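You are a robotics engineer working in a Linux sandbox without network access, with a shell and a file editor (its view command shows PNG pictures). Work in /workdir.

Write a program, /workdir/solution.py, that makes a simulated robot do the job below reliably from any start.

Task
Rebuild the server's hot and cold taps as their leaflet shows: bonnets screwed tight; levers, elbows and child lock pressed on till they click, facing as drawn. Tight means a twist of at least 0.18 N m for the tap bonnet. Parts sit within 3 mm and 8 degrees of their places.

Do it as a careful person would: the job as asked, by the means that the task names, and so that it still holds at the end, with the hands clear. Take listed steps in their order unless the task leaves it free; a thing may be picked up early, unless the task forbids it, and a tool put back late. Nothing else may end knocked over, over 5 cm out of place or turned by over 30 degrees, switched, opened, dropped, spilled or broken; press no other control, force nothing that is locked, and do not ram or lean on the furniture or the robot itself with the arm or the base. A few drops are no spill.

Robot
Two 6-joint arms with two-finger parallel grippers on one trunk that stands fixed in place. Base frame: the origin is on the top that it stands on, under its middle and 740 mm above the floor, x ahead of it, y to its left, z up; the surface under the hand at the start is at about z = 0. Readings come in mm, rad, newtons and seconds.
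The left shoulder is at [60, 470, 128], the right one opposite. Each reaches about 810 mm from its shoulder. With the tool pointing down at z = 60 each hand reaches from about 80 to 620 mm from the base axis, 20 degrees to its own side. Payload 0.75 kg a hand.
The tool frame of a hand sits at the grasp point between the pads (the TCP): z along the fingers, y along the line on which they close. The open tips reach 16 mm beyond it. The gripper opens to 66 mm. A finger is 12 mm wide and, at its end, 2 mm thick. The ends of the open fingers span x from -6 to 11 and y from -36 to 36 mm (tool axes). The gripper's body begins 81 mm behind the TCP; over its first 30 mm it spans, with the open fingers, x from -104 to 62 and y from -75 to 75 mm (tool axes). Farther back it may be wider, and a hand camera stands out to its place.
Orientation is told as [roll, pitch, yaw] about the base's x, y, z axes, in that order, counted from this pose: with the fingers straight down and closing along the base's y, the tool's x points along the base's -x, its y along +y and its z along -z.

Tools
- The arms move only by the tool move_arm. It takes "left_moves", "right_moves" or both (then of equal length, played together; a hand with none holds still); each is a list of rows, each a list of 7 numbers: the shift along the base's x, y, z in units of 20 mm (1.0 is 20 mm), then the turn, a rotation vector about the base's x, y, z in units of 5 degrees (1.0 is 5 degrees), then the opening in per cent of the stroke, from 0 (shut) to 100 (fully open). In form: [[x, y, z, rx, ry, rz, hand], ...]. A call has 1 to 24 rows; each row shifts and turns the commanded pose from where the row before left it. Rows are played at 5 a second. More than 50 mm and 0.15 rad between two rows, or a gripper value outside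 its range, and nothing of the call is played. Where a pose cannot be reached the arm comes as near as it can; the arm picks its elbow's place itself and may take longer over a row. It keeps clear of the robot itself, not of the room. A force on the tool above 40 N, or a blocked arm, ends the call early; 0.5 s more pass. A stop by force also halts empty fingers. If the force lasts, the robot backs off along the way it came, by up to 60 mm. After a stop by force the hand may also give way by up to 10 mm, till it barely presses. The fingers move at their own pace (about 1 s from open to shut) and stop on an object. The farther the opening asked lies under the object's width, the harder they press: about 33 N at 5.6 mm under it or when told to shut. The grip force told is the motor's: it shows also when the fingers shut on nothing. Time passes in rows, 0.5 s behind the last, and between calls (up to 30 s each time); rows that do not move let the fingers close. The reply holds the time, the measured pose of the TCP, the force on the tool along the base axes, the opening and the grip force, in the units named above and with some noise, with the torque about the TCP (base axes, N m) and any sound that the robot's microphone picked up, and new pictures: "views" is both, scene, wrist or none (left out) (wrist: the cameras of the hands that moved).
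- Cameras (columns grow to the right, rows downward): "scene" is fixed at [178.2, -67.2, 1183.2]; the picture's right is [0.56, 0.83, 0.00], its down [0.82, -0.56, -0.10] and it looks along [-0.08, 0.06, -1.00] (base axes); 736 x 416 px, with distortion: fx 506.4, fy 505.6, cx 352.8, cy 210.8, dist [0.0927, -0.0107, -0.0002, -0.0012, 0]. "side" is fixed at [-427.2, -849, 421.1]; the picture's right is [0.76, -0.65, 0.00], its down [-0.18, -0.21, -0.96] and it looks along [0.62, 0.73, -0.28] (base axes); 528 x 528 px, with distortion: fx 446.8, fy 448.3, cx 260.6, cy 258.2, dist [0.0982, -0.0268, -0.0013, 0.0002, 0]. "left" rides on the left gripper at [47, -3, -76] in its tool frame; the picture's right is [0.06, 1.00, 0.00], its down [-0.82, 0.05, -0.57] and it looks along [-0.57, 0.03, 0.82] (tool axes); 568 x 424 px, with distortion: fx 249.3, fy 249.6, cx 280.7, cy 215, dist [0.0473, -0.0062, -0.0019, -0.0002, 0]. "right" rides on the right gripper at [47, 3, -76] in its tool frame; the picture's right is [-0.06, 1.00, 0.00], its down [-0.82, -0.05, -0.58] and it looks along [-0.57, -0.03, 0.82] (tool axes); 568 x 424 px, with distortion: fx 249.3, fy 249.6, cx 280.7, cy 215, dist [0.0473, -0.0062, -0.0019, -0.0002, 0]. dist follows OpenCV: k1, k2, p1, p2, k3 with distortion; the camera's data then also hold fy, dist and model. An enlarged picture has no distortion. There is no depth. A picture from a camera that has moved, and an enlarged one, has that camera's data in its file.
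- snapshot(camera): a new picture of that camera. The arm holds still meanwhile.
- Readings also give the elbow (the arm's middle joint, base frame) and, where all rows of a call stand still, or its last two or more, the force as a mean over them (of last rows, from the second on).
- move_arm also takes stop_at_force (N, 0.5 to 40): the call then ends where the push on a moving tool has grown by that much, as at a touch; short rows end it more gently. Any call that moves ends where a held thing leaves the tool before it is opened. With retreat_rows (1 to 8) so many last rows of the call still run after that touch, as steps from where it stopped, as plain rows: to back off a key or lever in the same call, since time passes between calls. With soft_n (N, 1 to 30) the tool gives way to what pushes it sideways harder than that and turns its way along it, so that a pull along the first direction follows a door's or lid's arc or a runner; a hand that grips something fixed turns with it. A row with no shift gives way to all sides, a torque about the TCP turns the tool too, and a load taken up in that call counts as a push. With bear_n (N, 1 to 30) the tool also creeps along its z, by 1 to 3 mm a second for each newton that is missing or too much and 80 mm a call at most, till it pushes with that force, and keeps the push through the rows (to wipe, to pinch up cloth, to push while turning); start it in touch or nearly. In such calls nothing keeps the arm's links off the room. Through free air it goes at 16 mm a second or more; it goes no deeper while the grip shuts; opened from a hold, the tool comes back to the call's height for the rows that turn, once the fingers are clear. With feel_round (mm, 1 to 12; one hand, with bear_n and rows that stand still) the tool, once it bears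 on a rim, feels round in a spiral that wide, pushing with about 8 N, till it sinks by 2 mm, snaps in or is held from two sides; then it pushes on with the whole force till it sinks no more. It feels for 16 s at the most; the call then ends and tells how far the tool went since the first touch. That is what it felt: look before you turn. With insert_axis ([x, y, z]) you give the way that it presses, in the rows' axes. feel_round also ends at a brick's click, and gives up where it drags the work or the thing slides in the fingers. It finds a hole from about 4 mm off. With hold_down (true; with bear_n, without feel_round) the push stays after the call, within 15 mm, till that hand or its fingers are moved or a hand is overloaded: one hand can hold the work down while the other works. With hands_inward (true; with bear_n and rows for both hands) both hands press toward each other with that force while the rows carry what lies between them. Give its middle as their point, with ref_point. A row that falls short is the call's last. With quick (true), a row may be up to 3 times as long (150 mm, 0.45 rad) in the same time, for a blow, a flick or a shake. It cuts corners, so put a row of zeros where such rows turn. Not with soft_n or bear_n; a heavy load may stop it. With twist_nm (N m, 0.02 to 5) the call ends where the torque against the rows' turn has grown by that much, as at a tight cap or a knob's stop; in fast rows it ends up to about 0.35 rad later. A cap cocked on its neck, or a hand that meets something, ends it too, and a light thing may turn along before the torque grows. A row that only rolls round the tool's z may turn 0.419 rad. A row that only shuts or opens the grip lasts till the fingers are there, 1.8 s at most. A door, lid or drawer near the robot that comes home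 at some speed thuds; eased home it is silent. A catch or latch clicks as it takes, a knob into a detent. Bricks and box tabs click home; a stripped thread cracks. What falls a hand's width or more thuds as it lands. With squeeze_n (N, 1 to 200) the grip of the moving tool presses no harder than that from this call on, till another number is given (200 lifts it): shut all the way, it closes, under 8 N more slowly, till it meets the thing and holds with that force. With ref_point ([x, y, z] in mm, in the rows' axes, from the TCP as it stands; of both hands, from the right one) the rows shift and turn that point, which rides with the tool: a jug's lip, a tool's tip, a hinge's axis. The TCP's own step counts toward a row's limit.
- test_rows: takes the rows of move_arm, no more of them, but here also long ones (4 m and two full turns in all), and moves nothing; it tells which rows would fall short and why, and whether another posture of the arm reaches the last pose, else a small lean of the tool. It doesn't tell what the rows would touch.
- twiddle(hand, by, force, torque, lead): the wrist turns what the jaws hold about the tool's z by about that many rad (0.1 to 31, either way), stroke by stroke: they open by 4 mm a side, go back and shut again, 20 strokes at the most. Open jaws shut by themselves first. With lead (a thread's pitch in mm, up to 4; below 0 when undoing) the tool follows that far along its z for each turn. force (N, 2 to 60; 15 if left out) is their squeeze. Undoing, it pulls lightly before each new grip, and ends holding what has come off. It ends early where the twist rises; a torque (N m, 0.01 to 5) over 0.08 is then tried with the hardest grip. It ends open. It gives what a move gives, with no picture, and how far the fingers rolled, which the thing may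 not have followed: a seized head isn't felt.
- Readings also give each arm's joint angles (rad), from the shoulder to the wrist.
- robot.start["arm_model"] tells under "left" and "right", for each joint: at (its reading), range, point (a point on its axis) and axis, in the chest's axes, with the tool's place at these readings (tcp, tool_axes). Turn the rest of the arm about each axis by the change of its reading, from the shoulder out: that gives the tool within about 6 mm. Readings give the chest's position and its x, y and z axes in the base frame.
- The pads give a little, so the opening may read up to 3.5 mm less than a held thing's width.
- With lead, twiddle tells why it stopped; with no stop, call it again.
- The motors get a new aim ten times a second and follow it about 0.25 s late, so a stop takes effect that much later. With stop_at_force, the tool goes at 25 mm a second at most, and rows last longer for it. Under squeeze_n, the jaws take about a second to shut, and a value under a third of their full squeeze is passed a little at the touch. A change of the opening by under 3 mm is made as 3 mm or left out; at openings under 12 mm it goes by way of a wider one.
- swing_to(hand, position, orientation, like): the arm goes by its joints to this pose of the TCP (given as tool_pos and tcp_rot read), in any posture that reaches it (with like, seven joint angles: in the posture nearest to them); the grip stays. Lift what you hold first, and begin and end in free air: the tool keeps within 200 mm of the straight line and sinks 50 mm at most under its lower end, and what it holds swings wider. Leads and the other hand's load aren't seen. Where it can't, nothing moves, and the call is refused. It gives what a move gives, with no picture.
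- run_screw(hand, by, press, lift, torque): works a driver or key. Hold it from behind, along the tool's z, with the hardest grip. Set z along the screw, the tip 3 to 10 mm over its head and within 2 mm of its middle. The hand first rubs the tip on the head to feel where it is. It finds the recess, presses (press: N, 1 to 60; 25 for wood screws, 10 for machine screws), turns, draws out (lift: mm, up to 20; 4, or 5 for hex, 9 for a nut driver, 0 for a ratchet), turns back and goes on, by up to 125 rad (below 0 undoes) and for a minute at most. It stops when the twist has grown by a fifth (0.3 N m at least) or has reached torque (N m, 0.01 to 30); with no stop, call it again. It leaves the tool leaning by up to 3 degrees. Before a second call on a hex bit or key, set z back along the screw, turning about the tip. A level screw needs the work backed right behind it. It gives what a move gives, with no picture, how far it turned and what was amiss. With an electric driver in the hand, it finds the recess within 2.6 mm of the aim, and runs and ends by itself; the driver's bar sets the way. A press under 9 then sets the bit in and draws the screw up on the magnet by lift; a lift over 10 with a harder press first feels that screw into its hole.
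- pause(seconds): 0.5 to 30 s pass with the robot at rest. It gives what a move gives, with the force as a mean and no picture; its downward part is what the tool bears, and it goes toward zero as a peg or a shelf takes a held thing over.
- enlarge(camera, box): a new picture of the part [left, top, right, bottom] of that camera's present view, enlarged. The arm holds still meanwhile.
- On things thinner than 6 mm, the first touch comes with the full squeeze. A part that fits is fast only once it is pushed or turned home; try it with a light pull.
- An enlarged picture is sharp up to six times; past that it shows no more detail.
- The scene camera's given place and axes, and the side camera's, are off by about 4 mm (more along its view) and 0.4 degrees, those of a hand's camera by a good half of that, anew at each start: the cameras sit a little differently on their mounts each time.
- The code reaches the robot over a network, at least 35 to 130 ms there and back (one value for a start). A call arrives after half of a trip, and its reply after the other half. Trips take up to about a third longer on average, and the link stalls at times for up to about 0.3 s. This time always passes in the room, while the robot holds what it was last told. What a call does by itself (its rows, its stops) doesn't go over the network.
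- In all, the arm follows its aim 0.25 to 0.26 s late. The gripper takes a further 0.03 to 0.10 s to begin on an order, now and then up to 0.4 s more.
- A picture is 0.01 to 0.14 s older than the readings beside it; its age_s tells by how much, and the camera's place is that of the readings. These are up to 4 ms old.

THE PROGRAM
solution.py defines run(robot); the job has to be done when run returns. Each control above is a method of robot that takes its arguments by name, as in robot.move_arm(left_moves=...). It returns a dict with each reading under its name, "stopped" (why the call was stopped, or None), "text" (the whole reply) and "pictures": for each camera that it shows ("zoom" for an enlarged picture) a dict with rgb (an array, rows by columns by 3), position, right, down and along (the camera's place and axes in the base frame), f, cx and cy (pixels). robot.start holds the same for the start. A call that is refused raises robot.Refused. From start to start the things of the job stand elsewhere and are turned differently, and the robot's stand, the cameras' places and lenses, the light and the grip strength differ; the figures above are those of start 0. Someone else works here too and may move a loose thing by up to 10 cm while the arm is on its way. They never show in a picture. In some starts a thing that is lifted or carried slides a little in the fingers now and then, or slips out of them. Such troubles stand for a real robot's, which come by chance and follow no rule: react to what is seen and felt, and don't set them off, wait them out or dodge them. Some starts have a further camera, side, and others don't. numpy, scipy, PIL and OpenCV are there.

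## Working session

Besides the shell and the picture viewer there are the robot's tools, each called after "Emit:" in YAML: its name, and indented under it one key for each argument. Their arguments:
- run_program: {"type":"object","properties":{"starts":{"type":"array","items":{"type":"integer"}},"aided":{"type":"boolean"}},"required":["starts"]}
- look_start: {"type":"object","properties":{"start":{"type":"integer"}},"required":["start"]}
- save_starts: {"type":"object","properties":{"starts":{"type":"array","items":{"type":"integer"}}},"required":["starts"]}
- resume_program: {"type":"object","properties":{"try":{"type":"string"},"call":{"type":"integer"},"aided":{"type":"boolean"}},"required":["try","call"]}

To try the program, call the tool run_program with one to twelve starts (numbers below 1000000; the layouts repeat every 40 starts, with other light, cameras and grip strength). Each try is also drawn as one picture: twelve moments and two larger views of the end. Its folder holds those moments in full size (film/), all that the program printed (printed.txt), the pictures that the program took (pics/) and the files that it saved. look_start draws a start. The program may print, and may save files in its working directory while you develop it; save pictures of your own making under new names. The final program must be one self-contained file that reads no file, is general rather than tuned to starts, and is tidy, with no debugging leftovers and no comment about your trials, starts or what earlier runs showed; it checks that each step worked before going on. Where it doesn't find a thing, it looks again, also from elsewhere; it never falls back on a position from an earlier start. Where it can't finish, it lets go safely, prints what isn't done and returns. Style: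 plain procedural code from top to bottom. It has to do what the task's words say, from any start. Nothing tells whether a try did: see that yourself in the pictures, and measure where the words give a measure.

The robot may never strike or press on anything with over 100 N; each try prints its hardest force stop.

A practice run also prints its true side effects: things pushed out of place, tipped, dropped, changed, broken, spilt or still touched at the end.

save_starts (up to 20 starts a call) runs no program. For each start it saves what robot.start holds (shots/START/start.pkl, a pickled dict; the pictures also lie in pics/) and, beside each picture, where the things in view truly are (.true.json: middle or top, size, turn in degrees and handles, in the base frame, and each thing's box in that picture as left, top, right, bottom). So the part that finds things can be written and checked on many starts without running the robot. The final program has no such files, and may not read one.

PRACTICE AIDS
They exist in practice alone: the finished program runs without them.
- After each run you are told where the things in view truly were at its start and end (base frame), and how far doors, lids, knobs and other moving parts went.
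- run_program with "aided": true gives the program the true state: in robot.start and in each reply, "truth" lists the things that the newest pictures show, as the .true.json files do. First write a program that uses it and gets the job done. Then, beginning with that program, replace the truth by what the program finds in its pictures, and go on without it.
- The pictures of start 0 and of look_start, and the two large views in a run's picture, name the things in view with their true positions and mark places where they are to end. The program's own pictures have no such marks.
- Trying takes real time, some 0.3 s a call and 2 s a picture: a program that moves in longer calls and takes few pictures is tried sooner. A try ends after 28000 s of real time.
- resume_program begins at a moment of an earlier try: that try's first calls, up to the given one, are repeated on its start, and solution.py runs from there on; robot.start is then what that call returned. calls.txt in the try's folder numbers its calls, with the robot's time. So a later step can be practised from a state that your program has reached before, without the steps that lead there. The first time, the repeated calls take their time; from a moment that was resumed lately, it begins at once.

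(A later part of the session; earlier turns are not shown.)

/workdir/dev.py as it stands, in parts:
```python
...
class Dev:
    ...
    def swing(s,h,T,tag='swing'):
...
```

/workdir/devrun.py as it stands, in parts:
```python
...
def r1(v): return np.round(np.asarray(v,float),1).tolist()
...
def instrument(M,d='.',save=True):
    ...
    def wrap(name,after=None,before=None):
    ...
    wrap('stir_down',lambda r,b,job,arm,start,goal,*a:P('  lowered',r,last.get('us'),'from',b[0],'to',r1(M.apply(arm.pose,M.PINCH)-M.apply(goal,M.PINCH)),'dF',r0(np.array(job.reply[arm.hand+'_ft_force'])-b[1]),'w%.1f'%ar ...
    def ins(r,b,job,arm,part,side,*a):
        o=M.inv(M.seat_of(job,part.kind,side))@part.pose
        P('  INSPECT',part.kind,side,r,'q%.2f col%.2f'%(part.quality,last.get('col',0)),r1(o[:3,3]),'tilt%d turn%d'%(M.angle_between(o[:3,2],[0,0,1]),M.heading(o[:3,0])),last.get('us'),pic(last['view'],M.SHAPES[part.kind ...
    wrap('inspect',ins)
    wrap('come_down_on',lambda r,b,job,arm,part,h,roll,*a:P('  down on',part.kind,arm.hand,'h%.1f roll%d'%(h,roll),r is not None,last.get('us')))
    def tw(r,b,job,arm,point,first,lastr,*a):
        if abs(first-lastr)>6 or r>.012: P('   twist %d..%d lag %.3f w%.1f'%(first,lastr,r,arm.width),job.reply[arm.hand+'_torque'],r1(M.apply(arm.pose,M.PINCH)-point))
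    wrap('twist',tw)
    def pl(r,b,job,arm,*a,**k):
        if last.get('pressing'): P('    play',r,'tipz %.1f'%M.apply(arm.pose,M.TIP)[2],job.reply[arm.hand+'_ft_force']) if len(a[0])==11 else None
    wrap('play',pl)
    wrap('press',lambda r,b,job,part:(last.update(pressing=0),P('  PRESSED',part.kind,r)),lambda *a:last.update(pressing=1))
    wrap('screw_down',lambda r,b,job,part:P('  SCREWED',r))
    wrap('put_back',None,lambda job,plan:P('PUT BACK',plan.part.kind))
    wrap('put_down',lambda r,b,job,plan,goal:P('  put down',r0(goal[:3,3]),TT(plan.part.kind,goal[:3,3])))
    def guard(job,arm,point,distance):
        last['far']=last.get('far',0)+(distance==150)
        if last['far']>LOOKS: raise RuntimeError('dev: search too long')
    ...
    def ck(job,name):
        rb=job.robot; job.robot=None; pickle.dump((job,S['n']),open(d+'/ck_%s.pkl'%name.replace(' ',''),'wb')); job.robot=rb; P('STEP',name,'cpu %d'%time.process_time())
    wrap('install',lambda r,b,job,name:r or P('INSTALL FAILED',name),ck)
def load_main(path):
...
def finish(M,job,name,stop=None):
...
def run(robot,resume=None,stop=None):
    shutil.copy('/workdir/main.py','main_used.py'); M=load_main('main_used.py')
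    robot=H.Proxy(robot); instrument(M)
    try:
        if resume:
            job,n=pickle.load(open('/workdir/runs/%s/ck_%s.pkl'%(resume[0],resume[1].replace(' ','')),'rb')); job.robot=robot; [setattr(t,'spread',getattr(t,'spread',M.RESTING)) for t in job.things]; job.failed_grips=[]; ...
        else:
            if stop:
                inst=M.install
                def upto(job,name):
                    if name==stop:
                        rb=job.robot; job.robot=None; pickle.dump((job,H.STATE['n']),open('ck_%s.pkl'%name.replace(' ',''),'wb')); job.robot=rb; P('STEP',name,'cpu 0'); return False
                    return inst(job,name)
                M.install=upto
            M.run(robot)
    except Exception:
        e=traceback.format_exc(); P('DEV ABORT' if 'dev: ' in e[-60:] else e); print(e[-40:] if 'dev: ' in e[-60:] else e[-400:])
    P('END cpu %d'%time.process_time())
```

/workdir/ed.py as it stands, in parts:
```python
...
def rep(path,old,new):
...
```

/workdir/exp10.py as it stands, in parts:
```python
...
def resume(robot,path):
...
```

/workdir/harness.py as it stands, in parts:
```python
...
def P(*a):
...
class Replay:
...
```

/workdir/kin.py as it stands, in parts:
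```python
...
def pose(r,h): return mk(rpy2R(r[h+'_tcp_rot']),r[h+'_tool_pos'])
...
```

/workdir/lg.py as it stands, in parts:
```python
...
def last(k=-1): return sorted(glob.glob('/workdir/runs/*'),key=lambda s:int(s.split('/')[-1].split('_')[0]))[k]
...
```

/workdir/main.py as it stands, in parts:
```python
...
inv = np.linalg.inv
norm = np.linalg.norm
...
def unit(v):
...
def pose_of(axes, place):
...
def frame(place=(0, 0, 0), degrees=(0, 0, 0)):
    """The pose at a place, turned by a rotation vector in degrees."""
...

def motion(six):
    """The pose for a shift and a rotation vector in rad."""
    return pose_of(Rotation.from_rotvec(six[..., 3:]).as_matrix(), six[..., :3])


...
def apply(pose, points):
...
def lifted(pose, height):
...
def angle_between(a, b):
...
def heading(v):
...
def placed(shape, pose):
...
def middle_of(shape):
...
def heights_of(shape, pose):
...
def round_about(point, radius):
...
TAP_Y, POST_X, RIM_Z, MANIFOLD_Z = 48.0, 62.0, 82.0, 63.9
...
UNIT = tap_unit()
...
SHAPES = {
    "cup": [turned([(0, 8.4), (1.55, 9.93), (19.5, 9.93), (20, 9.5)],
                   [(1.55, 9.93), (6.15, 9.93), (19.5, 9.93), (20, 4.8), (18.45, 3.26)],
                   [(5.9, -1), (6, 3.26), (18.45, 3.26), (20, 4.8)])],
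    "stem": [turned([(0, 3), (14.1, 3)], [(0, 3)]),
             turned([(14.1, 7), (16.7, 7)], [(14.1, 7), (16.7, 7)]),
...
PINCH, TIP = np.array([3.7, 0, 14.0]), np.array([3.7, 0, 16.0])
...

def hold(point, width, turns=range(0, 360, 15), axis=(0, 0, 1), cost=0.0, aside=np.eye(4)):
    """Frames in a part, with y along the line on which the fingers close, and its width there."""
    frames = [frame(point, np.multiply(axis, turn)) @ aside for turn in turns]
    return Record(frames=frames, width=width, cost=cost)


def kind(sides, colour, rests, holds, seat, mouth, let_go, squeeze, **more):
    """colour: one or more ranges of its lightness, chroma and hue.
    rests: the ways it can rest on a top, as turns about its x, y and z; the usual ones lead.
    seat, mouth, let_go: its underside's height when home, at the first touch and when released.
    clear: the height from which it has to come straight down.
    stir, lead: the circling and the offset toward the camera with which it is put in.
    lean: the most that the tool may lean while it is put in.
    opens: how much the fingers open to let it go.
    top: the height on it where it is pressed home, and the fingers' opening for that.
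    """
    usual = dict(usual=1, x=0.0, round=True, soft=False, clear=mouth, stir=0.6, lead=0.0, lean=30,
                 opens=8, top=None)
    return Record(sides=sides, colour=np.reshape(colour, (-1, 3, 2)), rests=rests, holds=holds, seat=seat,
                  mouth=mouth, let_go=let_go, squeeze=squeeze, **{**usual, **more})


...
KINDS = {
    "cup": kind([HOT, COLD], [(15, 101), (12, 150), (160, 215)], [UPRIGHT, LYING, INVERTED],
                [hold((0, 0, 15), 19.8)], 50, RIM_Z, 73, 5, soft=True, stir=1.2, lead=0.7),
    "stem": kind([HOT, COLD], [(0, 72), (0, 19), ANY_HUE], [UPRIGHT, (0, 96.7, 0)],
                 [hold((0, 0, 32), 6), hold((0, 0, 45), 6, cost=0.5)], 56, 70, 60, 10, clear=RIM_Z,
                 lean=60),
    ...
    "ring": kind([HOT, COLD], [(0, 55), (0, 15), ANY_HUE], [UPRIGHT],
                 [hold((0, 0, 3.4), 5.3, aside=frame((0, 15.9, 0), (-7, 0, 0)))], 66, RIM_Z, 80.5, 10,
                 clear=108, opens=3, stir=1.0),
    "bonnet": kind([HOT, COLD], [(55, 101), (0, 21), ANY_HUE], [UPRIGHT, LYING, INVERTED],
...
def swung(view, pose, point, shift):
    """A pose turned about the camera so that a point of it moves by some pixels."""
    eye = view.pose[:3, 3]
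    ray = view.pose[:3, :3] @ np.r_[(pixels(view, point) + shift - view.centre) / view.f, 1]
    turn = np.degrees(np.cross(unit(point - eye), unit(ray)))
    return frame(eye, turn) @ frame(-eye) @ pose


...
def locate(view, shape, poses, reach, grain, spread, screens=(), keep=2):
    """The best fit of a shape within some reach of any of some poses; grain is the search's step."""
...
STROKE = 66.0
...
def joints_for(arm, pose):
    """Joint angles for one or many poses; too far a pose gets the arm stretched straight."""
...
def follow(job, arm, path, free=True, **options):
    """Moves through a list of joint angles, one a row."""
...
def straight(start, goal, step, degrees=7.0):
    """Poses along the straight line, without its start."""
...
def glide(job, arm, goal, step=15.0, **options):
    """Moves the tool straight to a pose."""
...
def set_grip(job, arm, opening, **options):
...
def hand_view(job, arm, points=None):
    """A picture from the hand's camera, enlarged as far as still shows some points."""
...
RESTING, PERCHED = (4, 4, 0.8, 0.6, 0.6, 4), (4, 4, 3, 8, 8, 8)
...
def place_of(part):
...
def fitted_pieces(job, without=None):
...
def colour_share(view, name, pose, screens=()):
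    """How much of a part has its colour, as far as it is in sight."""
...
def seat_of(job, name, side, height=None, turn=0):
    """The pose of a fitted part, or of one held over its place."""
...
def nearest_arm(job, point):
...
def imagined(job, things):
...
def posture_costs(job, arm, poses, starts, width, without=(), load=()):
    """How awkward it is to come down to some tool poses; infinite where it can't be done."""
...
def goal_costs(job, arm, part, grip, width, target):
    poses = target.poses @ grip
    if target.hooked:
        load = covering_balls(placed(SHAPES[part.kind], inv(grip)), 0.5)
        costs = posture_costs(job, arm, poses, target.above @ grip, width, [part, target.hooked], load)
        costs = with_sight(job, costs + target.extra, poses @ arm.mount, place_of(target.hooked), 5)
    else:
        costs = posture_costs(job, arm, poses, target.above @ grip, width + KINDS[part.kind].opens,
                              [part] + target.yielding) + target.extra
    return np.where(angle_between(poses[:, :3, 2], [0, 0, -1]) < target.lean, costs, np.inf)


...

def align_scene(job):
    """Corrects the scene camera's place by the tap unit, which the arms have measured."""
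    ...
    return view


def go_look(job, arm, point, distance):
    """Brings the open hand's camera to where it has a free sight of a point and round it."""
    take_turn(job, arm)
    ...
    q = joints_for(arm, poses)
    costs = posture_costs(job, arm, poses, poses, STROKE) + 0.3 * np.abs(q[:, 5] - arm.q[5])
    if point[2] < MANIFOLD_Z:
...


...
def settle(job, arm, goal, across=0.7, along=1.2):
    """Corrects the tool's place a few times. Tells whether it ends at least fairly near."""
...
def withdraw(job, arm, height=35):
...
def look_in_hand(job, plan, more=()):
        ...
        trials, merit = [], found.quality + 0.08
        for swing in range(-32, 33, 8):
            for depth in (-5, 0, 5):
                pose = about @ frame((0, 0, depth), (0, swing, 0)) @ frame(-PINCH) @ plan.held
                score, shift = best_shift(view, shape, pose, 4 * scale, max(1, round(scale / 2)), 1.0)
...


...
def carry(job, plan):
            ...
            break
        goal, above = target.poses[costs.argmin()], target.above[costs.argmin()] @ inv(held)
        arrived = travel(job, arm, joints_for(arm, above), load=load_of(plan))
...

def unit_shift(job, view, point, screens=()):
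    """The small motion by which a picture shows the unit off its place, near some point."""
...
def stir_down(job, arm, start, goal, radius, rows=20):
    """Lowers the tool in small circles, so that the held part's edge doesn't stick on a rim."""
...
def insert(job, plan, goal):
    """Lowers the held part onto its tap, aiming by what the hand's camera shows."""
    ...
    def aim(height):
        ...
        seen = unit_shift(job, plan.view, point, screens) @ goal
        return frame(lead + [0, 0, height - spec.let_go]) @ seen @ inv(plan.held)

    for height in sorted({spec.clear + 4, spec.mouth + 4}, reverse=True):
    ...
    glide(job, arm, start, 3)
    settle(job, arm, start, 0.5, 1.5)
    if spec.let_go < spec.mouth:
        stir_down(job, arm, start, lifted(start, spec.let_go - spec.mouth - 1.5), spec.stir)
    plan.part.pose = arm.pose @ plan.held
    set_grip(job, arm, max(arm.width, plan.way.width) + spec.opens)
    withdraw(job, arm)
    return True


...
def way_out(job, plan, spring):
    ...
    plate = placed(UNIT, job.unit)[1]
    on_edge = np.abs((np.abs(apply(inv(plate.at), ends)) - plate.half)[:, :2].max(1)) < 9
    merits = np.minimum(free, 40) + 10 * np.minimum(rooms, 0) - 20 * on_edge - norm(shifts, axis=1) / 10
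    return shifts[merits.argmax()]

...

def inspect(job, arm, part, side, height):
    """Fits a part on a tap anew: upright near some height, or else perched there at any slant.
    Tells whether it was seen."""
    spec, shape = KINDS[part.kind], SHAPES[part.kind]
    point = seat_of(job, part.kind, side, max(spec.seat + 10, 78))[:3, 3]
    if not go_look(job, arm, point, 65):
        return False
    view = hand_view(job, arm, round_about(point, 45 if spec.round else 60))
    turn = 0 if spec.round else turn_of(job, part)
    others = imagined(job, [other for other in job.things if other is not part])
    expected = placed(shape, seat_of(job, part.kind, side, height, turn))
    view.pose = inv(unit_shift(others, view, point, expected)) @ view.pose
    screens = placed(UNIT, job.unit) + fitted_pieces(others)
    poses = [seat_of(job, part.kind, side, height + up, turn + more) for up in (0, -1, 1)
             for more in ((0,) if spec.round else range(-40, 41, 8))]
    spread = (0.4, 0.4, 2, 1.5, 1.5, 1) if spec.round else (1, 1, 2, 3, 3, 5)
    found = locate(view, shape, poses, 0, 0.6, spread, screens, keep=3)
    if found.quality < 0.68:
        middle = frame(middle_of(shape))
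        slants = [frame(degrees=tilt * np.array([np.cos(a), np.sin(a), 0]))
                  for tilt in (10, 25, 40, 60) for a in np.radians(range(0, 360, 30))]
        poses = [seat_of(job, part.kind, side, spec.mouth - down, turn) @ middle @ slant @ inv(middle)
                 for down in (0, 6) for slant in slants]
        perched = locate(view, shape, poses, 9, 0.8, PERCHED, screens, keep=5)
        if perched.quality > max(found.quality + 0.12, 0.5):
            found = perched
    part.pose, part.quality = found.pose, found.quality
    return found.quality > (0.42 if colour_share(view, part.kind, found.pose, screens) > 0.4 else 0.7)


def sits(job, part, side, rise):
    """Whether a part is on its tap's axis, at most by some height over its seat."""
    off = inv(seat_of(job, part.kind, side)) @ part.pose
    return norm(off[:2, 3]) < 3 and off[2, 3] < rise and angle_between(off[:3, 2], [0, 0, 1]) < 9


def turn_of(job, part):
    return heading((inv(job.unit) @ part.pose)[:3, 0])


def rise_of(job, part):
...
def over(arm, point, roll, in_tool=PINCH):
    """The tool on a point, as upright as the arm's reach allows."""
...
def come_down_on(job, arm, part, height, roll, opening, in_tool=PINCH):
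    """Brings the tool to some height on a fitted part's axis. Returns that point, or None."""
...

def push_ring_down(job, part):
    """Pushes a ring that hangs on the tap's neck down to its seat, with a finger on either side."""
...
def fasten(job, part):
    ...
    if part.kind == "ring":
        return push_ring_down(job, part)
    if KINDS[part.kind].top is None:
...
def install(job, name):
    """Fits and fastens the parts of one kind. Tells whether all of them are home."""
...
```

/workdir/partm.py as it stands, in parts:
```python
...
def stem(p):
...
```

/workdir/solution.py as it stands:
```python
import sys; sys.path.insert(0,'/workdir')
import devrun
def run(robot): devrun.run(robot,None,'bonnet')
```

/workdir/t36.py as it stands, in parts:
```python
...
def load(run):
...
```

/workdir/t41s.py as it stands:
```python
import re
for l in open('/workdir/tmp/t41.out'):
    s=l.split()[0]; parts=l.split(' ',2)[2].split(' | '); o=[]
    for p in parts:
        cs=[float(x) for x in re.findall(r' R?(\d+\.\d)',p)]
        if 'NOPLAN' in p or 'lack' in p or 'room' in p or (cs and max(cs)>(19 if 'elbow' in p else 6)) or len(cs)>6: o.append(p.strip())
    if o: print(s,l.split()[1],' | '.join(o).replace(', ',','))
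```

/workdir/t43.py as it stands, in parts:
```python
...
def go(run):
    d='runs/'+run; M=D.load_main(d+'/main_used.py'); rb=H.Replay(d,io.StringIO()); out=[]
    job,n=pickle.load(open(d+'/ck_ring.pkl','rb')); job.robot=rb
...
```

```bash
cd /workdir; python - <<'E'
from ed import rep
rep('b','''def hold(point, width, turns=range(0, 360, 15), axis=(0, 0, 1), cost=0.0, aside=np.eye(4)):
    """Frames in a part, with y along the line on which the fingers close, and its width there."""
    frames = [frame(point, np.multiply(axis, turn)) @ aside for turn in turns]''','''def hold(point, width, turns=range(0, 360, 15), axis=(0, 0, 1), cost=0.0, aside=0.0):
    """Frames in a part, with y along the line on which the fingers close, and its width there."""
    frames = [frame(point, np.multiply(axis, turn)) @ frame((0, aside, 0)) for turn in turns]''')
rep('b','''[hold((0, 0, 3.4), 5.3, aside=frame((0, 15.9, 0), (-7, 0, 0)))], 66, RIM_Z, 80.5, 10,
                 clear=108, opens=3, stir=1.0),''','''[hold((0, 0, 2.8), 5.3, aside=15.75)], 66, 84, 82.3, 10, clear=108, opens=3, stir=0,
                 cant=swing(PINCH - [0, 15.75, 0], (6, 0, 0))),''')
rep('b','''    opens: how much the fingers open to let it go.''','''    cant: how the tool is tipped for that, so that a finger inside it keeps off the stem.
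    opens: how much the fingers open to let it go.''')
rep('b','''                 opens=8, top=None)''','''                 cant=np.eye(4), opens=8, top=None)''')
rep('a','''def motion(six):''','''def swing(point, degrees):
    """The turn about a point."""
    return frame(point, degrees) @ frame(-np.asarray(point))


def motion(six):''')
rep('c','''    return frame(eye, turn) @ frame(-eye) @ pose''','''    return swing(eye, turn) @ pose''')
rep('j','''        for swing in range(-32, 33, 8):''','''        for angle in range(-32, 33, 8):''')
rep('j','''frame((0, 0, depth), (0, swing, 0))''','''frame((0, 0, depth), (0, angle, 0))''')
import re
s=open('src/d_arms.py').read(); s=re.sub(r'\bswing\b','yaw',s); open('src/d_arms.py','w').write(s)
s=open('src/e_room.py').read(); s=re.sub(r'\bswing\b','yaw',s); open('src/e_room.py','w').write(s)
rep('h','''    poses = target.poses @ grip
''','''    grip = grip @ KINDS[part.kind].cant
    poses = target.poses @ grip
''')
rep('j','''        goal, above = target.poses[costs.argmin()], target.above[costs.argmin()] @ inv(held)''','''        goal = target.poses[costs.argmin()]
        above = target.above[costs.argmin()] @ inv(held) @ KINDS[plan.part.kind].cant''')
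rep('j','''@ seen @ inv(plan.held)
''','''@ seen @ inv(plan.held) @ spec.cant
''')
rep('j','''    settle(job, arm, start, 0.5, 1.5)
    if spec.let_go < spec.mouth:
        stir_down(job, arm, start, lifted(start, spec.let_go - spec.mouth - 1.5), spec.stir)
''','''    settle(job, arm, start, 0.5, 1.5)
    end = lifted(start, spec.let_go - spec.mouth - 1.5)
    if spec.stir:
        stir_down(job, arm, start, end, spec.stir)
    else:
        glide(job, arm, end, 1)
        settle(job, arm, end, 0.45, 0.9)
''')
rep('j','''    on_edge = np.abs((np.abs(apply(inv(plate.at), ends)) - plate.half)[:, :2].max(1)) < 9
    merits = np.minimum(free, 40) + 10 * np.minimum(rooms, 0) - 20 * on_edge - norm(shifts, axis=1) / 10
''','''    beyond = (np.abs(apply(inv(plate.at), ends)) - plate.half)[:, :2].max(1)
    merits = (np.minimum(free, 40) + 10 * np.minimum(rooms, 0) - norm(shifts, axis=1) / 10
              - 20 * (beyond > -10) - 20 * (np.abs(beyond) < 12) * (beyond > -10))
''')
rep('j','''              - 20 * (beyond > -10) - 20 * (np.abs(beyond) < 12) * (beyond > -10))''','''              - np.select([beyond < -10, beyond < 14], [0, 40], 20))''')
rep('k',open('src/k_fastening.py').read().split('def inspect')[1].split('def sits')[0],'''(job, arm, part, side, height):
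    """Fits a part on a tap anew, if need be from a second side. Tells whether it was seen."""
    point, finds = seat_of(job, part.kind, side, max(KINDS[part.kind].seat + 10, 78))[:3, 3], []
    for anew in (False, True):
        if max([found.quality for found in finds], default=0) < 0.6 and go_look(job, arm, point, 65, anew):
            view = hand_view(job, arm, round_about(point, 45 if KINDS[part.kind].round else 60))
            finds.append(find_on_tap(job, view, part, side, height))
    found = max(finds, key=lambda found: found.quality, default=None)
    if found is None or found.quality < 0.42:
        return False
    part.pose, part.quality = found.pose, found.quality
    return True


def find_on_tap(job, view, part, side, height):
    """The best fit of a part on a tap: upright near some height, or else perched at any slant."""
    spec, shape = KINDS[part.kind], SHAPES[part.kind]
    turn = 0 if spec.round else turn_of(job, part)
    others = imagined(job, [other for other in job.things if other is not part])
    expected = seat_of(job, part.kind, side, height, turn)
    shift = unit_shift(others, view, apply(expected, middle_of(shape)), placed(shape, expected))
    view.pose = inv(shift) @ view.pose
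    screens = placed(UNIT, job.unit) + fitted_pieces(others)
    poses = [seat_of(job, part.kind, side, height + up, turn + more) for up in (0, -1, 1)
             for more in ((0,) if spec.round else range(-40, 41, 8))]
    spread = (0.4, 0.4, 2, 1.5, 1.5, 1) if spec.round else (1, 1, 2, 3, 3, 5)
    found = locate(view, shape, poses, 0, 0.6, spread, screens, keep=3)
    if found.quality < 0.7:
        top, tilts, reach = (spec.mouth, (10, 25, 40, 60), 9) if part.kind != "ring" else (82, (14, 29), 3)
        poses = [seat_of(job, part.kind, side, top - down, turn)
                 @ swing(middle_of(shape), tilt * np.array([np.cos(a), np.sin(a), 0]))
                 for down in (0, 6) for tilt in tilts for a in np.radians(range(0, 360, 30))]
        perched = locate(view, shape, poses, reach, 0.7, PERCHED, screens, keep=6)
        if perched.quality > max(found.quality + 0.04 + reach / 100, 0.7 if part.kind == "spring" else 0.55):
            found = perched
    if colour_share(view, part.kind, found.pose, screens) < 0.4:
        found.quality -= 0.28
    return found


''')
rep('i','''def go_look(job, arm, point, distance):
    """Brings the open hand's camera to where it has a free sight of a point and round it."""''','''def go_look(job, arm, point, distance, anew=False):
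    """Brings the open hand's camera to where it has a free sight of a point and round it; anew:
    from another side."""''')
rep('i','''    costs = posture_costs(job, arm, poses, poses, STROKE) + 0.3 * np.abs(q[:, 5] - arm.q[5])''','''    turn = np.abs(q[:, 5] - arm.q[5])
    costs = posture_costs(job, arm, poses, poses, STROKE) + 0.3 * turn + 6 * anew * (turn < 1.3)''')
rep('k',open('src/k_fastening.py').read().split('def push_ring_down')[1].split('def align')[0],'''(job, arm, part):
    """Pushes a ring that sticks on the tap's neck down to its seat, with a finger on either side."""
    roll = (heading(part.pose[:3, 2]) - heading(part.pose[:3, 3] - arm.shoulder)) % 180 - 90
    height = heights_of(SHAPES["ring"], part.pose)[1] + 2 - KINDS["ring"].seat
    point = come_down_on(job, arm, part, height, roll, 31, TIP)
    if point is not None:
        start = over(arm, point, roll, TIP)
        stir_down(job, arm, start, lifted(start, 7 - height), 1.0)
        withdraw(job, arm, 40)


def level_ring(job, arm, part):
    """Takes a ring that hangs askew on the rim lightly by its sides, and eases it over the rim."""
    low = unit(part.pose[:3, 2] * [1, 1, 0])
    axis, tilt = np.cross([0, 0, 1], low), angle_between(part.pose[:3, 2], [0, 0, 1])
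    roll = (heading(low) - heading(part.pose[:3, 3] - arm.shoulder) + 90) % 180 - 90
    middle, seat = place_of(part), seat_of(job, "ring", part.side)[:3, 3]
    point = come_down_on(job, arm, part, middle[2] - seat[2], roll, 44, PINCH - [0, 0, 1.5])
    if point is None:
        return
    upright, off_axis = over(arm, point, roll, PINCH - [0, 0, 1.5]), (middle - seat) @ low

    def holding(aside, height, slope):
        return (frame(aside * low + [0, 0, height - middle[2]])
                @ swing(point, (slope - tilt / 2) * axis) @ upright)

    glide(job, arm, holding(off_axis, middle[2], tilt), 2)
    settle(job, arm, holding(off_axis, middle[2], tilt))
    set_grip(job, arm, 35.4, squeeze_n=200)
    stages = [arm.pose, holding(-0.3, RIM_Z + 0.8, 9), holding(-0.6, RIM_Z - 2.5, 0), holding(0, 73, 0)]
    path = np.vstack([straight(a, b, 1.0, 2.0) for a, b in zip(stages, stages[1:])])
    follow(job, arm, joints_for(arm, path), free=False)
    set_grip(job, arm, 44)
    withdraw(job, arm, 45)


def seat_ring(job, part):
    arm = nearest_arm(job, part.pose[:3, 3])
    for attempt in range(8):
        if sits(job, part, part.side, 2):
            return True
        askew = angle_between(part.pose[:3, 2], [0, 0, 1]) > (19 if attempt % 2 == 0 else 12)
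        (level_ring if askew else push_ring_down)(job, arm, part)
        if not inspect(job, arm, part, part.side, KINDS["ring"].seat):
            return False
    return sits(job, part, part.side, 3)


''')
rep('k','return push_ring_down(job, part)','return seat_ring(job, part)')
rep('devrun.py','def guard(job,arm,point,distance):','def guard(job,arm,point,distance,*a):')
rep('devrun.py',"    wrap('twist',tw)","""    wrap('twist',tw)
    wrap('set_grip',lambda r,b,job,arm,o,**k:abs(o-35.4)<.5 and k and P('  light grip w%.1f f%.1f'%(arm.width,job.reply[arm.hand+'_gripper_force'])))
    wrap('settle',lambda r,b,job,arm,goal,*a:a==(0.45,0.9) and P('  ring at',r1(M.apply(arm.pose,M.PINCH)-M.apply(goal,M.PINCH)),'lean',int(M.angle_between(goal[:3,2],[0,0,-1])),'w%.1f'%arm.width,last.get('us')))""")
rep('devrun.py',"        if resume:\n","""        if resume and len(resume)==3:
            job,n=pickle.load(open('/workdir/runs/%s/at_%d.pkl'%(resume[0],resume[2]),'rb')); job.robot=robot; H.STATE['n']=n
            if os.path.exists('/workdir/hook.py'): exec(open('/workdir/hook.py').read(),dict(M=M,job=job,P=P,np=np))
            finish(M,job,resume[1],stop)
        elif resume:
""")
E
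python build.py; cat > mkck.py <<'E'
"""dev: mkck.py RUN STEP CALL -> job state after that call"""
import sys,io,pickle,harness as H, devrun as D, numpy as np
run,step,N=sys.argv[1],sys.argv[2],int(sys.argv[3])
d='runs/'+run; M=D.load_main(d+'/main_used.py'); rb=H.Replay(d,io.StringIO())
job,n=pickle.load(open(d+'/ck_%s.pkl'%step.replace(' ',''),'rb')); job.robot=rb
it=rb._it
for _ in range(n): next(it)
rb._it=(c for _,c in zip(range(N-n),it)); H.STATE['n']=n
try: M.install(job,step)
except H.Diverged as e: print(e)
job.robot=None
for a in job.arms: a.opening=a.width
pickle.dump((job,N),open(d+'/at_%d.pkl'%N,'wb'))
E
python mkck.py 038_start34 ring 247; python mkck.py 038_start12 ring 252; python mkck.py 038_start35 ring 245
cat > hook.py <<'E'
for p in job.things:
    if p.kind=='ring' and p.side: M.inspect(job,M.nearest_arm(job,p.pose[:3,3]),p,p.side,66)
E
cat > sol.sh <<'E'
#!/bin/bash
printf "import sys; sys.path.insert(0,'/workdir')\nimport devrun\ndef run(robot): devrun.run(robot,$1,$2)\n" > /workdir/solution.py
E
chmod +x sol.sh; ./sol.sh "('038_start34','ring',247)" "'bonnet'"; python - <<'E'
import main as M, numpy as np
g=M.KINDS['ring'].holds[0].frames[0]@M.pose_of(M.FINGERS_DOWN,0)@M.frame(-M.PINCH); t=g@M.KINDS['ring'].cant
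print('tool z',t[:3,2].round(2),'pinch',M.apply(t,M.PINCH).round(1))
E
```

```text
end
end
end
tool z [ 0.   -0.1  -0.99] pinch [ 0.  15.7  1.2]
```

```bash
cd /workdir && cat solution.py && cat hook.py 2>/dev/null | head -40 && wc -l src/*.py main.py && ls runs | tail -12
```

```text
import sys; sys.path.insert(0,'/workdir')
import devrun
def run(robot): devrun.run(robot,('038_start34','ring',247),'bonnet')
for p in job.things:
    if p.kind=='ring' and p.side: M.inspect(job,M.nearest_arm(job,p.pose[:3,3]),p,p.side,66)
   213 src/a_geometry.py
   164 src/b_models.py
   193 src/c_vision.py
   204 src/d_arms.py
   111 src/e_room.py
    90 src/f_calibration.py
   216 src/g_finding.py
   230 src/h_planning.py
   139 src/i_searching.py
   260 src/j_handling.py
   234 src/k_fastening.py
    84 src/l_job.py
  2138 main.py
  4276 total
033_start7
034_start0
035_start1
035_start2
035_start3
035_start6
036_start3
037_start6
038_start10
038_start12
038_start34
038_start35
```

```bash
cd /workdir && cat src/k_fastening.py src/l_job.py
```

```text
# --------------------------------------------------------------------------------- fastening

STIFFNESS = np.array([43, 265, 227, 10, 37, 10.4])
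THREAD_PITCH = 2.0
ROLL_RANGE = 140.0


def inspect(job, arm, part, side, height):
    """Fits a part on a tap anew, if need be from a second side. Tells whether it was seen."""
    point, finds = seat_of(job, part.kind, side, max(KINDS[part.kind].seat + 10, 78))[:3, 3], []
    for anew in (False, True):
        if max([found.quality for found in finds], default=0) < 0.6 and go_look(job, arm, point, 65, anew):
            view = hand_view(job, arm, round_about(point, 45 if KINDS[part.kind].round else 60))
            finds.append(find_on_tap(job, view, part, side, height))
    found = max(finds, key=lambda found: found.quality, default=None)
    if found is None or found.quality < 0.42:
        return False
    part.pose, part.quality = found.pose, found.quality
    return True


def find_on_tap(job, view, part, side, height):
    """The best fit of a part on a tap: upright near some height, or else perched at any slant."""
    spec, shape = KINDS[part.kind], SHAPES[part.kind]
    turn = 0 if spec.round else turn_of(job, part)
    others = imagined(job, [other for other in job.things if other is not part])
    expected = seat_of(job, part.kind, side, height, turn)
    shift = unit_shift(others, view, apply(expected, middle_of(shape)), placed(shape, expected))
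    view.pose = inv(shift) @ view.pose
    screens = placed(UNIT, job.unit) + fitted_pieces(others)
    poses = [seat_of(job, part.kind, side, height + up, turn + more) for up in (0, -1, 1)
             for more in ((0,) if spec.round else range(-40, 41, 8))]
    spread = (0.4, 0.4, 2, 1.5, 1.5, 1) if spec.round else (1, 1, 2, 3, 3, 5)
    found = locate(view, shape, poses, 0, 0.6, spread, screens, keep=3)
    if found.quality < 0.7:
        top, tilts, reach = (spec.mouth, (10, 25, 40, 60), 9) if part.kind != "ring" else (82, (14, 29), 3)
        poses = [seat_of(job, part.kind, side, top - down, turn)
                 @ swing(middle_of(shape), tilt * np.array([np.cos(a), np.sin(a), 0]))
                 for down in (0, 6) for tilt in tilts for a in np.radians(range(0, 360, 30))]
        perched = locate(view, shape, poses, reach, 0.7, PERCHED, screens, keep=6)
        if perched.quality > max(found.quality + 0.04 + reach / 100, 0.7 if part.kind == "spring" else 0.55):
            found = perched
    if colour_share(view, part.kind, found.pose, screens) < 0.4:
        found.quality -= 0.28
    return found


def sits(job, part, side, rise):
    """Whether a part is on its tap's axis, at most by some height over its seat."""
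    off = inv(seat_of(job, part.kind, side)) @ part.pose
    return norm(off[:2, 3]) < 3 and off[2, 3] < rise and angle_between(off[:3, 2], [0, 0, 1]) < 9


def turn_of(job, part):
    return heading((inv(job.unit) @ part.pose)[:3, 0])


def rise_of(job, part):
    """How far a part on a tap stands over its seat."""
    return (inv(job.unit) @ part.pose)[2, 3] - KINDS[part.kind].seat


def over(arm, point, roll, in_tool=PINCH):
    """The tool on a point, as upright as the arm's reach allows."""
    for lean in range(0, 30, 2):
        if joints_for(arm, pointing(arm, point + [0, 0, 25], lean, 0, in_tool))[2] > 0.45:
            break
    return pointing(arm, point, lean, roll, in_tool)


def come_down_on(job, arm, part, height, roll, opening, in_tool=PINCH):
    """Brings the tool to some height on a fitted part's axis. Returns that point, or None."""
    point = seat_of(job, part.kind, part.side)[:3, 3] + [0, 0, height]
    top = max(heights_of(SHAPES[part.kind], part.pose)[1], 108 * (part.kind == "bonnet"))
    above = np.array([0, 0, top + 14 - point[2]])
    take_turn(job, arm)
    if not travel(job, arm, joints_for(arm, over(arm, point + above, roll, in_tool)), opening):
        return None
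    point = apply(unit_shift(job, hand_view(job, arm, round_about(point, 60)), point), point)
    goal = over(arm, point, roll, in_tool)
    for rise in (min(above[2], 18) / 2, 0):
        glide(job, arm, lifted(goal, rise), 5)
    if settle(job, arm, goal):
        return point
    withdraw(job, arm)
    return None


def twist(job, arm, point, first, last, sink=0.0):
    """Rolls the tool about the upright through a point. Returns by how much the wrist then lags."""
    count = int(abs(last - first) / 7.5) + 1
    poses = [over(arm, point - [0, 0, sink * share], first + (last - first) * share)
             for share in np.arange(1, count + 1) / count]
    path = joints_for(arm, np.array(poses))
    follow(job, arm, path, free=False)
    return path[-1, 5] - arm.q[5]


def screw_down(job, part):
    """Runs a bonnet down with a light grip, then tightens it in small steps with a hard one."""
    arm = nearest_arm(job, part.pose[:3, 3])
    for _ in range(10):
        rise = rise_of(job, part)
        free_turn = min((rise - 0.6) / THREAD_PITCH * 360, 2 * ROLL_RANGE)
        point = come_down_on(job, arm, part, rise + 10.5, ROLL_RANGE, 46)
        if point is None:
            continue
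        tight = False
        if free_turn > 40:
            shut(job, arm, 12)
            twist(job, arm, point, ROLL_RANGE, ROLL_RANGE - free_turn, free_turn / 360 * THREAD_PITCH)
        else:
            shut(job, arm, 200)
            roll, lag = ROLL_RANGE, 0.0
            while not tight and roll > -ROLL_RANGE:
                step = 5 if lag < 0.015 else 1.5
                lag = twist(job, arm, point, roll, roll - step)
                roll, tight = roll - step, lag > 0.04
                point = point - [0, 0, step / 360 * THREAD_PITCH]
        set_grip(job, arm, 46)
        withdraw(job, arm)
        if not inspect(job, arm, part, part.side, KINDS["bonnet"].seat + rise - 1):
            return False
        if tight:
            return rise_of(job, part) < 1.5
    return False


def push_ring_down(job, arm, part):
    """Pushes a ring that sticks on the tap's neck down to its seat, with a finger on either side."""
    roll = (heading(part.pose[:3, 2]) - heading(part.pose[:3, 3] - arm.shoulder)) % 180 - 90
    height = heights_of(SHAPES["ring"], part.pose)[1] + 2 - KINDS["ring"].seat
    point = come_down_on(job, arm, part, height, roll, 31, TIP)
    if point is not None:
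        start = over(arm, point, roll, TIP)
        stir_down(job, arm, start, lifted(start, 7 - height), 1.0)
        withdraw(job, arm, 40)


def level_ring(job, arm, part):
    """Takes a ring that hangs askew on the rim lightly by its sides, and eases it over the rim."""
    low = unit(part.pose[:3, 2] * [1, 1, 0])
    axis, tilt = np.cross([0, 0, 1], low), angle_between(part.pose[:3, 2], [0, 0, 1])
    roll = (heading(low) - heading(part.pose[:3, 3] - arm.shoulder) + 90) % 180 - 90
    middle, seat = place_of(part), seat_of(job, "ring", part.side)[:3, 3]
    point = come_down_on(job, arm, part, middle[2] - seat[2], roll, 44, PINCH - [0, 0, 1.5])
    if point is None:
        return
    upright, off_axis = over(arm, point, roll, PINCH - [0, 0, 1.5]), (middle - seat) @ low

    def holding(aside, height, slope):
        return (frame(aside * low + [0, 0, height - middle[2]])
                @ swing(point, (slope - tilt / 2) * axis) @ upright)

    glide(job, arm, holding(off_axis, middle[2], tilt), 2)
    settle(job, arm, holding(off_axis, middle[2], tilt))
    set_grip(job, arm, 35.4, squeeze_n=200)
    stages = [arm.pose, holding(-0.3, RIM_Z + 0.8, 9), holding(-0.6, RIM_Z - 2.5, 0), holding(0, 73, 0)]
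    path = np.vstack([straight(a, b, 1.0, 2.0) for a, b in zip(stages, stages[1:])])
    follow(job, arm, joints_for(arm, path), free=False)
    set_grip(job, arm, 44)
    withdraw(job, arm, 45)


def seat_ring(job, part):
    arm = nearest_arm(job, part.pose[:3, 3])
    for attempt in range(8):
        if sits(job, part, part.side, 2):
            return True
        askew = angle_between(part.pose[:3, 2], [0, 0, 1]) > (19 if attempt % 2 == 0 else 12)
        (level_ring if askew else push_ring_down)(job, arm, part)
        if not inspect(job, arm, part, part.side, KINDS["ring"].seat):
            return False
    return sits(job, part, part.side, 3)


def align(job, part):
    """Turns a lever or an elbow on its post till it faces as drawn."""
    spec, arm = KINDS[part.kind], nearest_arm(job, part.pose[:3, 3])
    way = spec.holds[0]
    for _ in range(4):
        turn = turn_of(job, part)
        if abs(turn) < 2.5:
            return True
        last = heading(job.unit[:3, 0]) - heading(part.pose[:3, 3] - arm.shoulder)
        last = min(last + np.arange(-360, 361, 180), key=lambda roll: abs(roll + 0.6 * turn))
        first, last = last + turn, np.clip(last, -160, 160)
        height = rise_of(job, part) + way.frames[0][2, 3]
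        point = come_down_on(job, arm, part, height, first, way.width + 12)
        if point is not None:
            shut(job, arm, min(spec.squeeze, 10))
            twist(job, arm, point, first, last)
            set_grip(job, arm, way.width + 12)
            withdraw(job, arm)
            part.pose = part.pose @ frame(degrees=(0, 0, last - first))
        if not inspect(job, arm, part, part.side, spec.seat + 1):
            return False
    return abs(turn_of(job, part)) < 6


def press(job, part):
    """Pushes on a part, harder each time, till it clicks."""
    arm, (height, opening) = nearest_arm(job, part.pose[:3, 3]), KINDS[part.kind].top
    point = come_down_on(job, arm, part, height + 4, 0, opening, TIP)
    if point is None:
        return False
    clicks = job.clicks
    touching = glide(job, arm, over(arm, point - [0, 0, 6], 0, TIP), 1.5, free=False)
    orders = joints_for(arm, arm.order)
    nudged = tool_pose(arm, arm.q + 1e-4 * np.eye(6)) @ np.r_[TIP, 1]
    per_newton = (apply(arm.pose, TIP)[2] - nudged[:, 2]) / 0.1 / STIFFNESS
    for force in (20, 30, 38, 46):
        if touching and job.clicks == clicks:
            shares = np.array([0.4, 0.7, 0.9, 1, 1, 1, 1, 1, 1, 0.5, 0])[:, None]
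            touching = play(job, arm, tool_pose(arm, orders + shares * force * per_newton))
    withdraw(job, arm, 25)
    return job.clicks > clicks


def fasten(job, part):
    if part.kind == "bonnet":
        return screw_down(job, part)
    if part.kind == "ring":
        return seat_ring(job, part)
    if KINDS[part.kind].top is None:
        return True
    for _ in range(3):
        if (KINDS[part.kind].round or align(job, part)) and press(job, part):
            part.pose = seat_of(job, part.kind, part.side)
            return True
        inspect(job, nearest_arm(job, part.pose[:3, 3]), part, part.side, KINDS[part.kind].seat + 1)
    return False


# ----------------------------------------------------------------------------------- the job

def note_on_tap(job, arm, part, side):
    """Looks how a part has come to lie on a tap: in its place, perched there, or not at all."""
    spec = KINDS[part.kind]
    rise = 6 if part.kind == "bonnet" else 1 if spec.top else 0
    if not inspect(job, arm, part, side, spec.seat + rise):
        job.dropped.add(part.kind)
        return
    job.things.append(part)
    if sits(job, part, side, rise + 4.5) or part.kind == "ring":
        part.side, part.doubt = side, 0.5
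    else:
        part.spread, part.near, part.quality = PERCHED, True, 1.5


def install(job, name):
    """Fits and fastens the parts of one kind. Tells whether all of them are home."""
    searches, fastened = 0, []
    for _ in range(40):
        for part in job.things:
            if part.kind == name and part.side and part.side not in fastened:
                if not fasten(job, part):
                    print(f"The {name} could not be fastened.")
                    return False
                fastened.append(part.side)
        if not wanted(job, name):
            return True
        if loose(job, name):
            plan = choose_plan(job, name)
            unsure = [plan.part, plan.target.hooked] if plan else likeliest(job, name)
            unsure = [part for part in unsure if part and not part.near]
            if unsure:
                look_closer(job, unsure[0], plan and plan.arm)
            elif plan is None:
                print(f"No grip reaches the {name}.")
                return False
            elif move_part(job, plan) and plan.target.side:
                note_on_tap(job, plan.arm, plan.part, plan.target.side)
        elif searches < 4:
            searches += 1
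            for side in wanted(job, name):
                note_on_tap(job, job.arms[searches % 2], thing(name, seat_of(job, name, side)), side)
            if missing(job, [name]):
                search(job, [name], searches > 1)
        else:
            break
    print(f"The {name} was not found, or it would not go into its place.")
    return False


def prepare(job):
    """Measures cameras and arms, and finds the things."""
    for arm in job.arms:
        measure_mount(arm, make_view(job.robot.start["pictures"][arm.hand]))
        renew_order(job, arm)
        drawn, parked = drawn_in(arm, arm.q[0]), drawn_in(arm, 0.3 * arm.side)
        follow(job, arm, np.vstack([joint_line(arm, arm.q, drawn), joint_line(arm, drawn, parked)]))
    if not (find_fixtures(job) and calibrate(job)):
        print("The tap unit was not found.")
        return False
    for arm in job.arms:
        park(job, arm)
    job.scene = align_scene(job)
    for everywhere in (False, True):
        if missing(job, KINDS):
            search(job, list(KINDS), everywhere)
    return True


def run(robot):
    job = Record(robot=robot, arms=[make_arm(robot.start, hand) for hand in HANDS], unit=None,
                 things=[], scene=None, scene_shift=np.eye(4), dropped=set(), found_empty=[],
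                 failed_grips=[], clicks=0)
    take_readings(job, robot.start)
    to_do = list(KINDS)
    if prepare(job):
        while to_do and install(job, to_do[0]):
            to_do.pop(0)
    for arm in job.arms:
        park(job, arm)
    print("Not done: " + ", ".join(to_do) if to_do else "Both taps are rebuilt.")
```

Emit:
resume_program:
  try: "038_start34"
  call: 247
  aided: true

```text
start 34: the program ran to its end; ended at 484 s after 49 calls; force stops 0; side effects: none; picture: runs/039_start34/film.png
truly, at the start (base frame, mm): valve cup middle [170.0, 39.0, 10.0], turned 102.0 degrees; valve stem middle [125.0, -44.0, 26.0], turned 81.0 degrees; valve spring middle [323.0, -58.0, 12.0], turned -79.0 degrees; sealing ring middle [384.0, 187.0, 21.0], turned -64.0 degrees; valve cup middle [241.0, -88.0, 10.0], turned 119.0 degrees; valve stem middle [196.0, -477.0, 26.0], turned 148.0 degrees; valve spring middle [415.0, -45.0, 8.0], turned -34.0 degrees; sealing ring middle [329.0, -330.0, 21.0], turned -99.0 degrees; tap bonnet middle [209.0, 187.0, 12.0], turned -104.0 degrees; red tap lever middle [441.0, -165.0, 13.0], turned 56.0 degrees; inlet elbow middle [161.0, -90.0, 8.0], turned 147.0 degrees; tap bonnet middle [470.0, -47.0, 12.0], turned 78.0 degrees; blue tap lever middle [379.0, 271.0, 10.0], turned -99.0 degrees; inlet elbow middle [337.0, -458.0, 8.0], turned 103.0 degrees; child lock button middle [175.0, -266.0, 7.0], turned 155.0 degrees; tap parts block middle [405.0, 143.0, 10.0], turned -64.0 degrees
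truly, at the end (base frame, mm): valve cup middle [292.0, -108.0, 60.0], turned 79.0 degrees; valve stem middle [291.0, -12.0, 82.0], turned 68.0 degrees; valve spring middle [294.0, -110.0, 81.0], turned -85.0 degrees; sealing ring middle [292.0, -12.0, 69.0], turned -49.0 degrees; valve cup middle [291.0, -12.0, 60.0], turned 88.0 degrees; valve stem middle [293.0, -109.0, 82.0], turned -170.0 degrees; valve spring middle [291.0, -13.0, 81.0], turned -8.0 degrees; sealing ring middle [292.0, -109.0, 69.0], turned -67.0 degrees; tap bonnet middle [209.0, 187.0, 12.0], turned -104.0 degrees; red tap lever middle [441.0, -165.0, 13.0], turned 56.0 degrees; inlet elbow middle [161.0, -90.0, 8.0], turned 147.0 degrees; tap bonnet middle [470.0, -47.0, 12.0], turned 78.0 degrees; blue tap lever middle [379.0, 271.0, 10.0], turned -99.0 degrees; inlet elbow middle [337.0, -458.0, 8.0], turned 103.0 degrees; child lock button middle [175.0, -266.0, 7.0], turned 155.0 degrees; tap parts block middle [336.0, -282.0, 10.0], turned -99.0 degrees
left []
```

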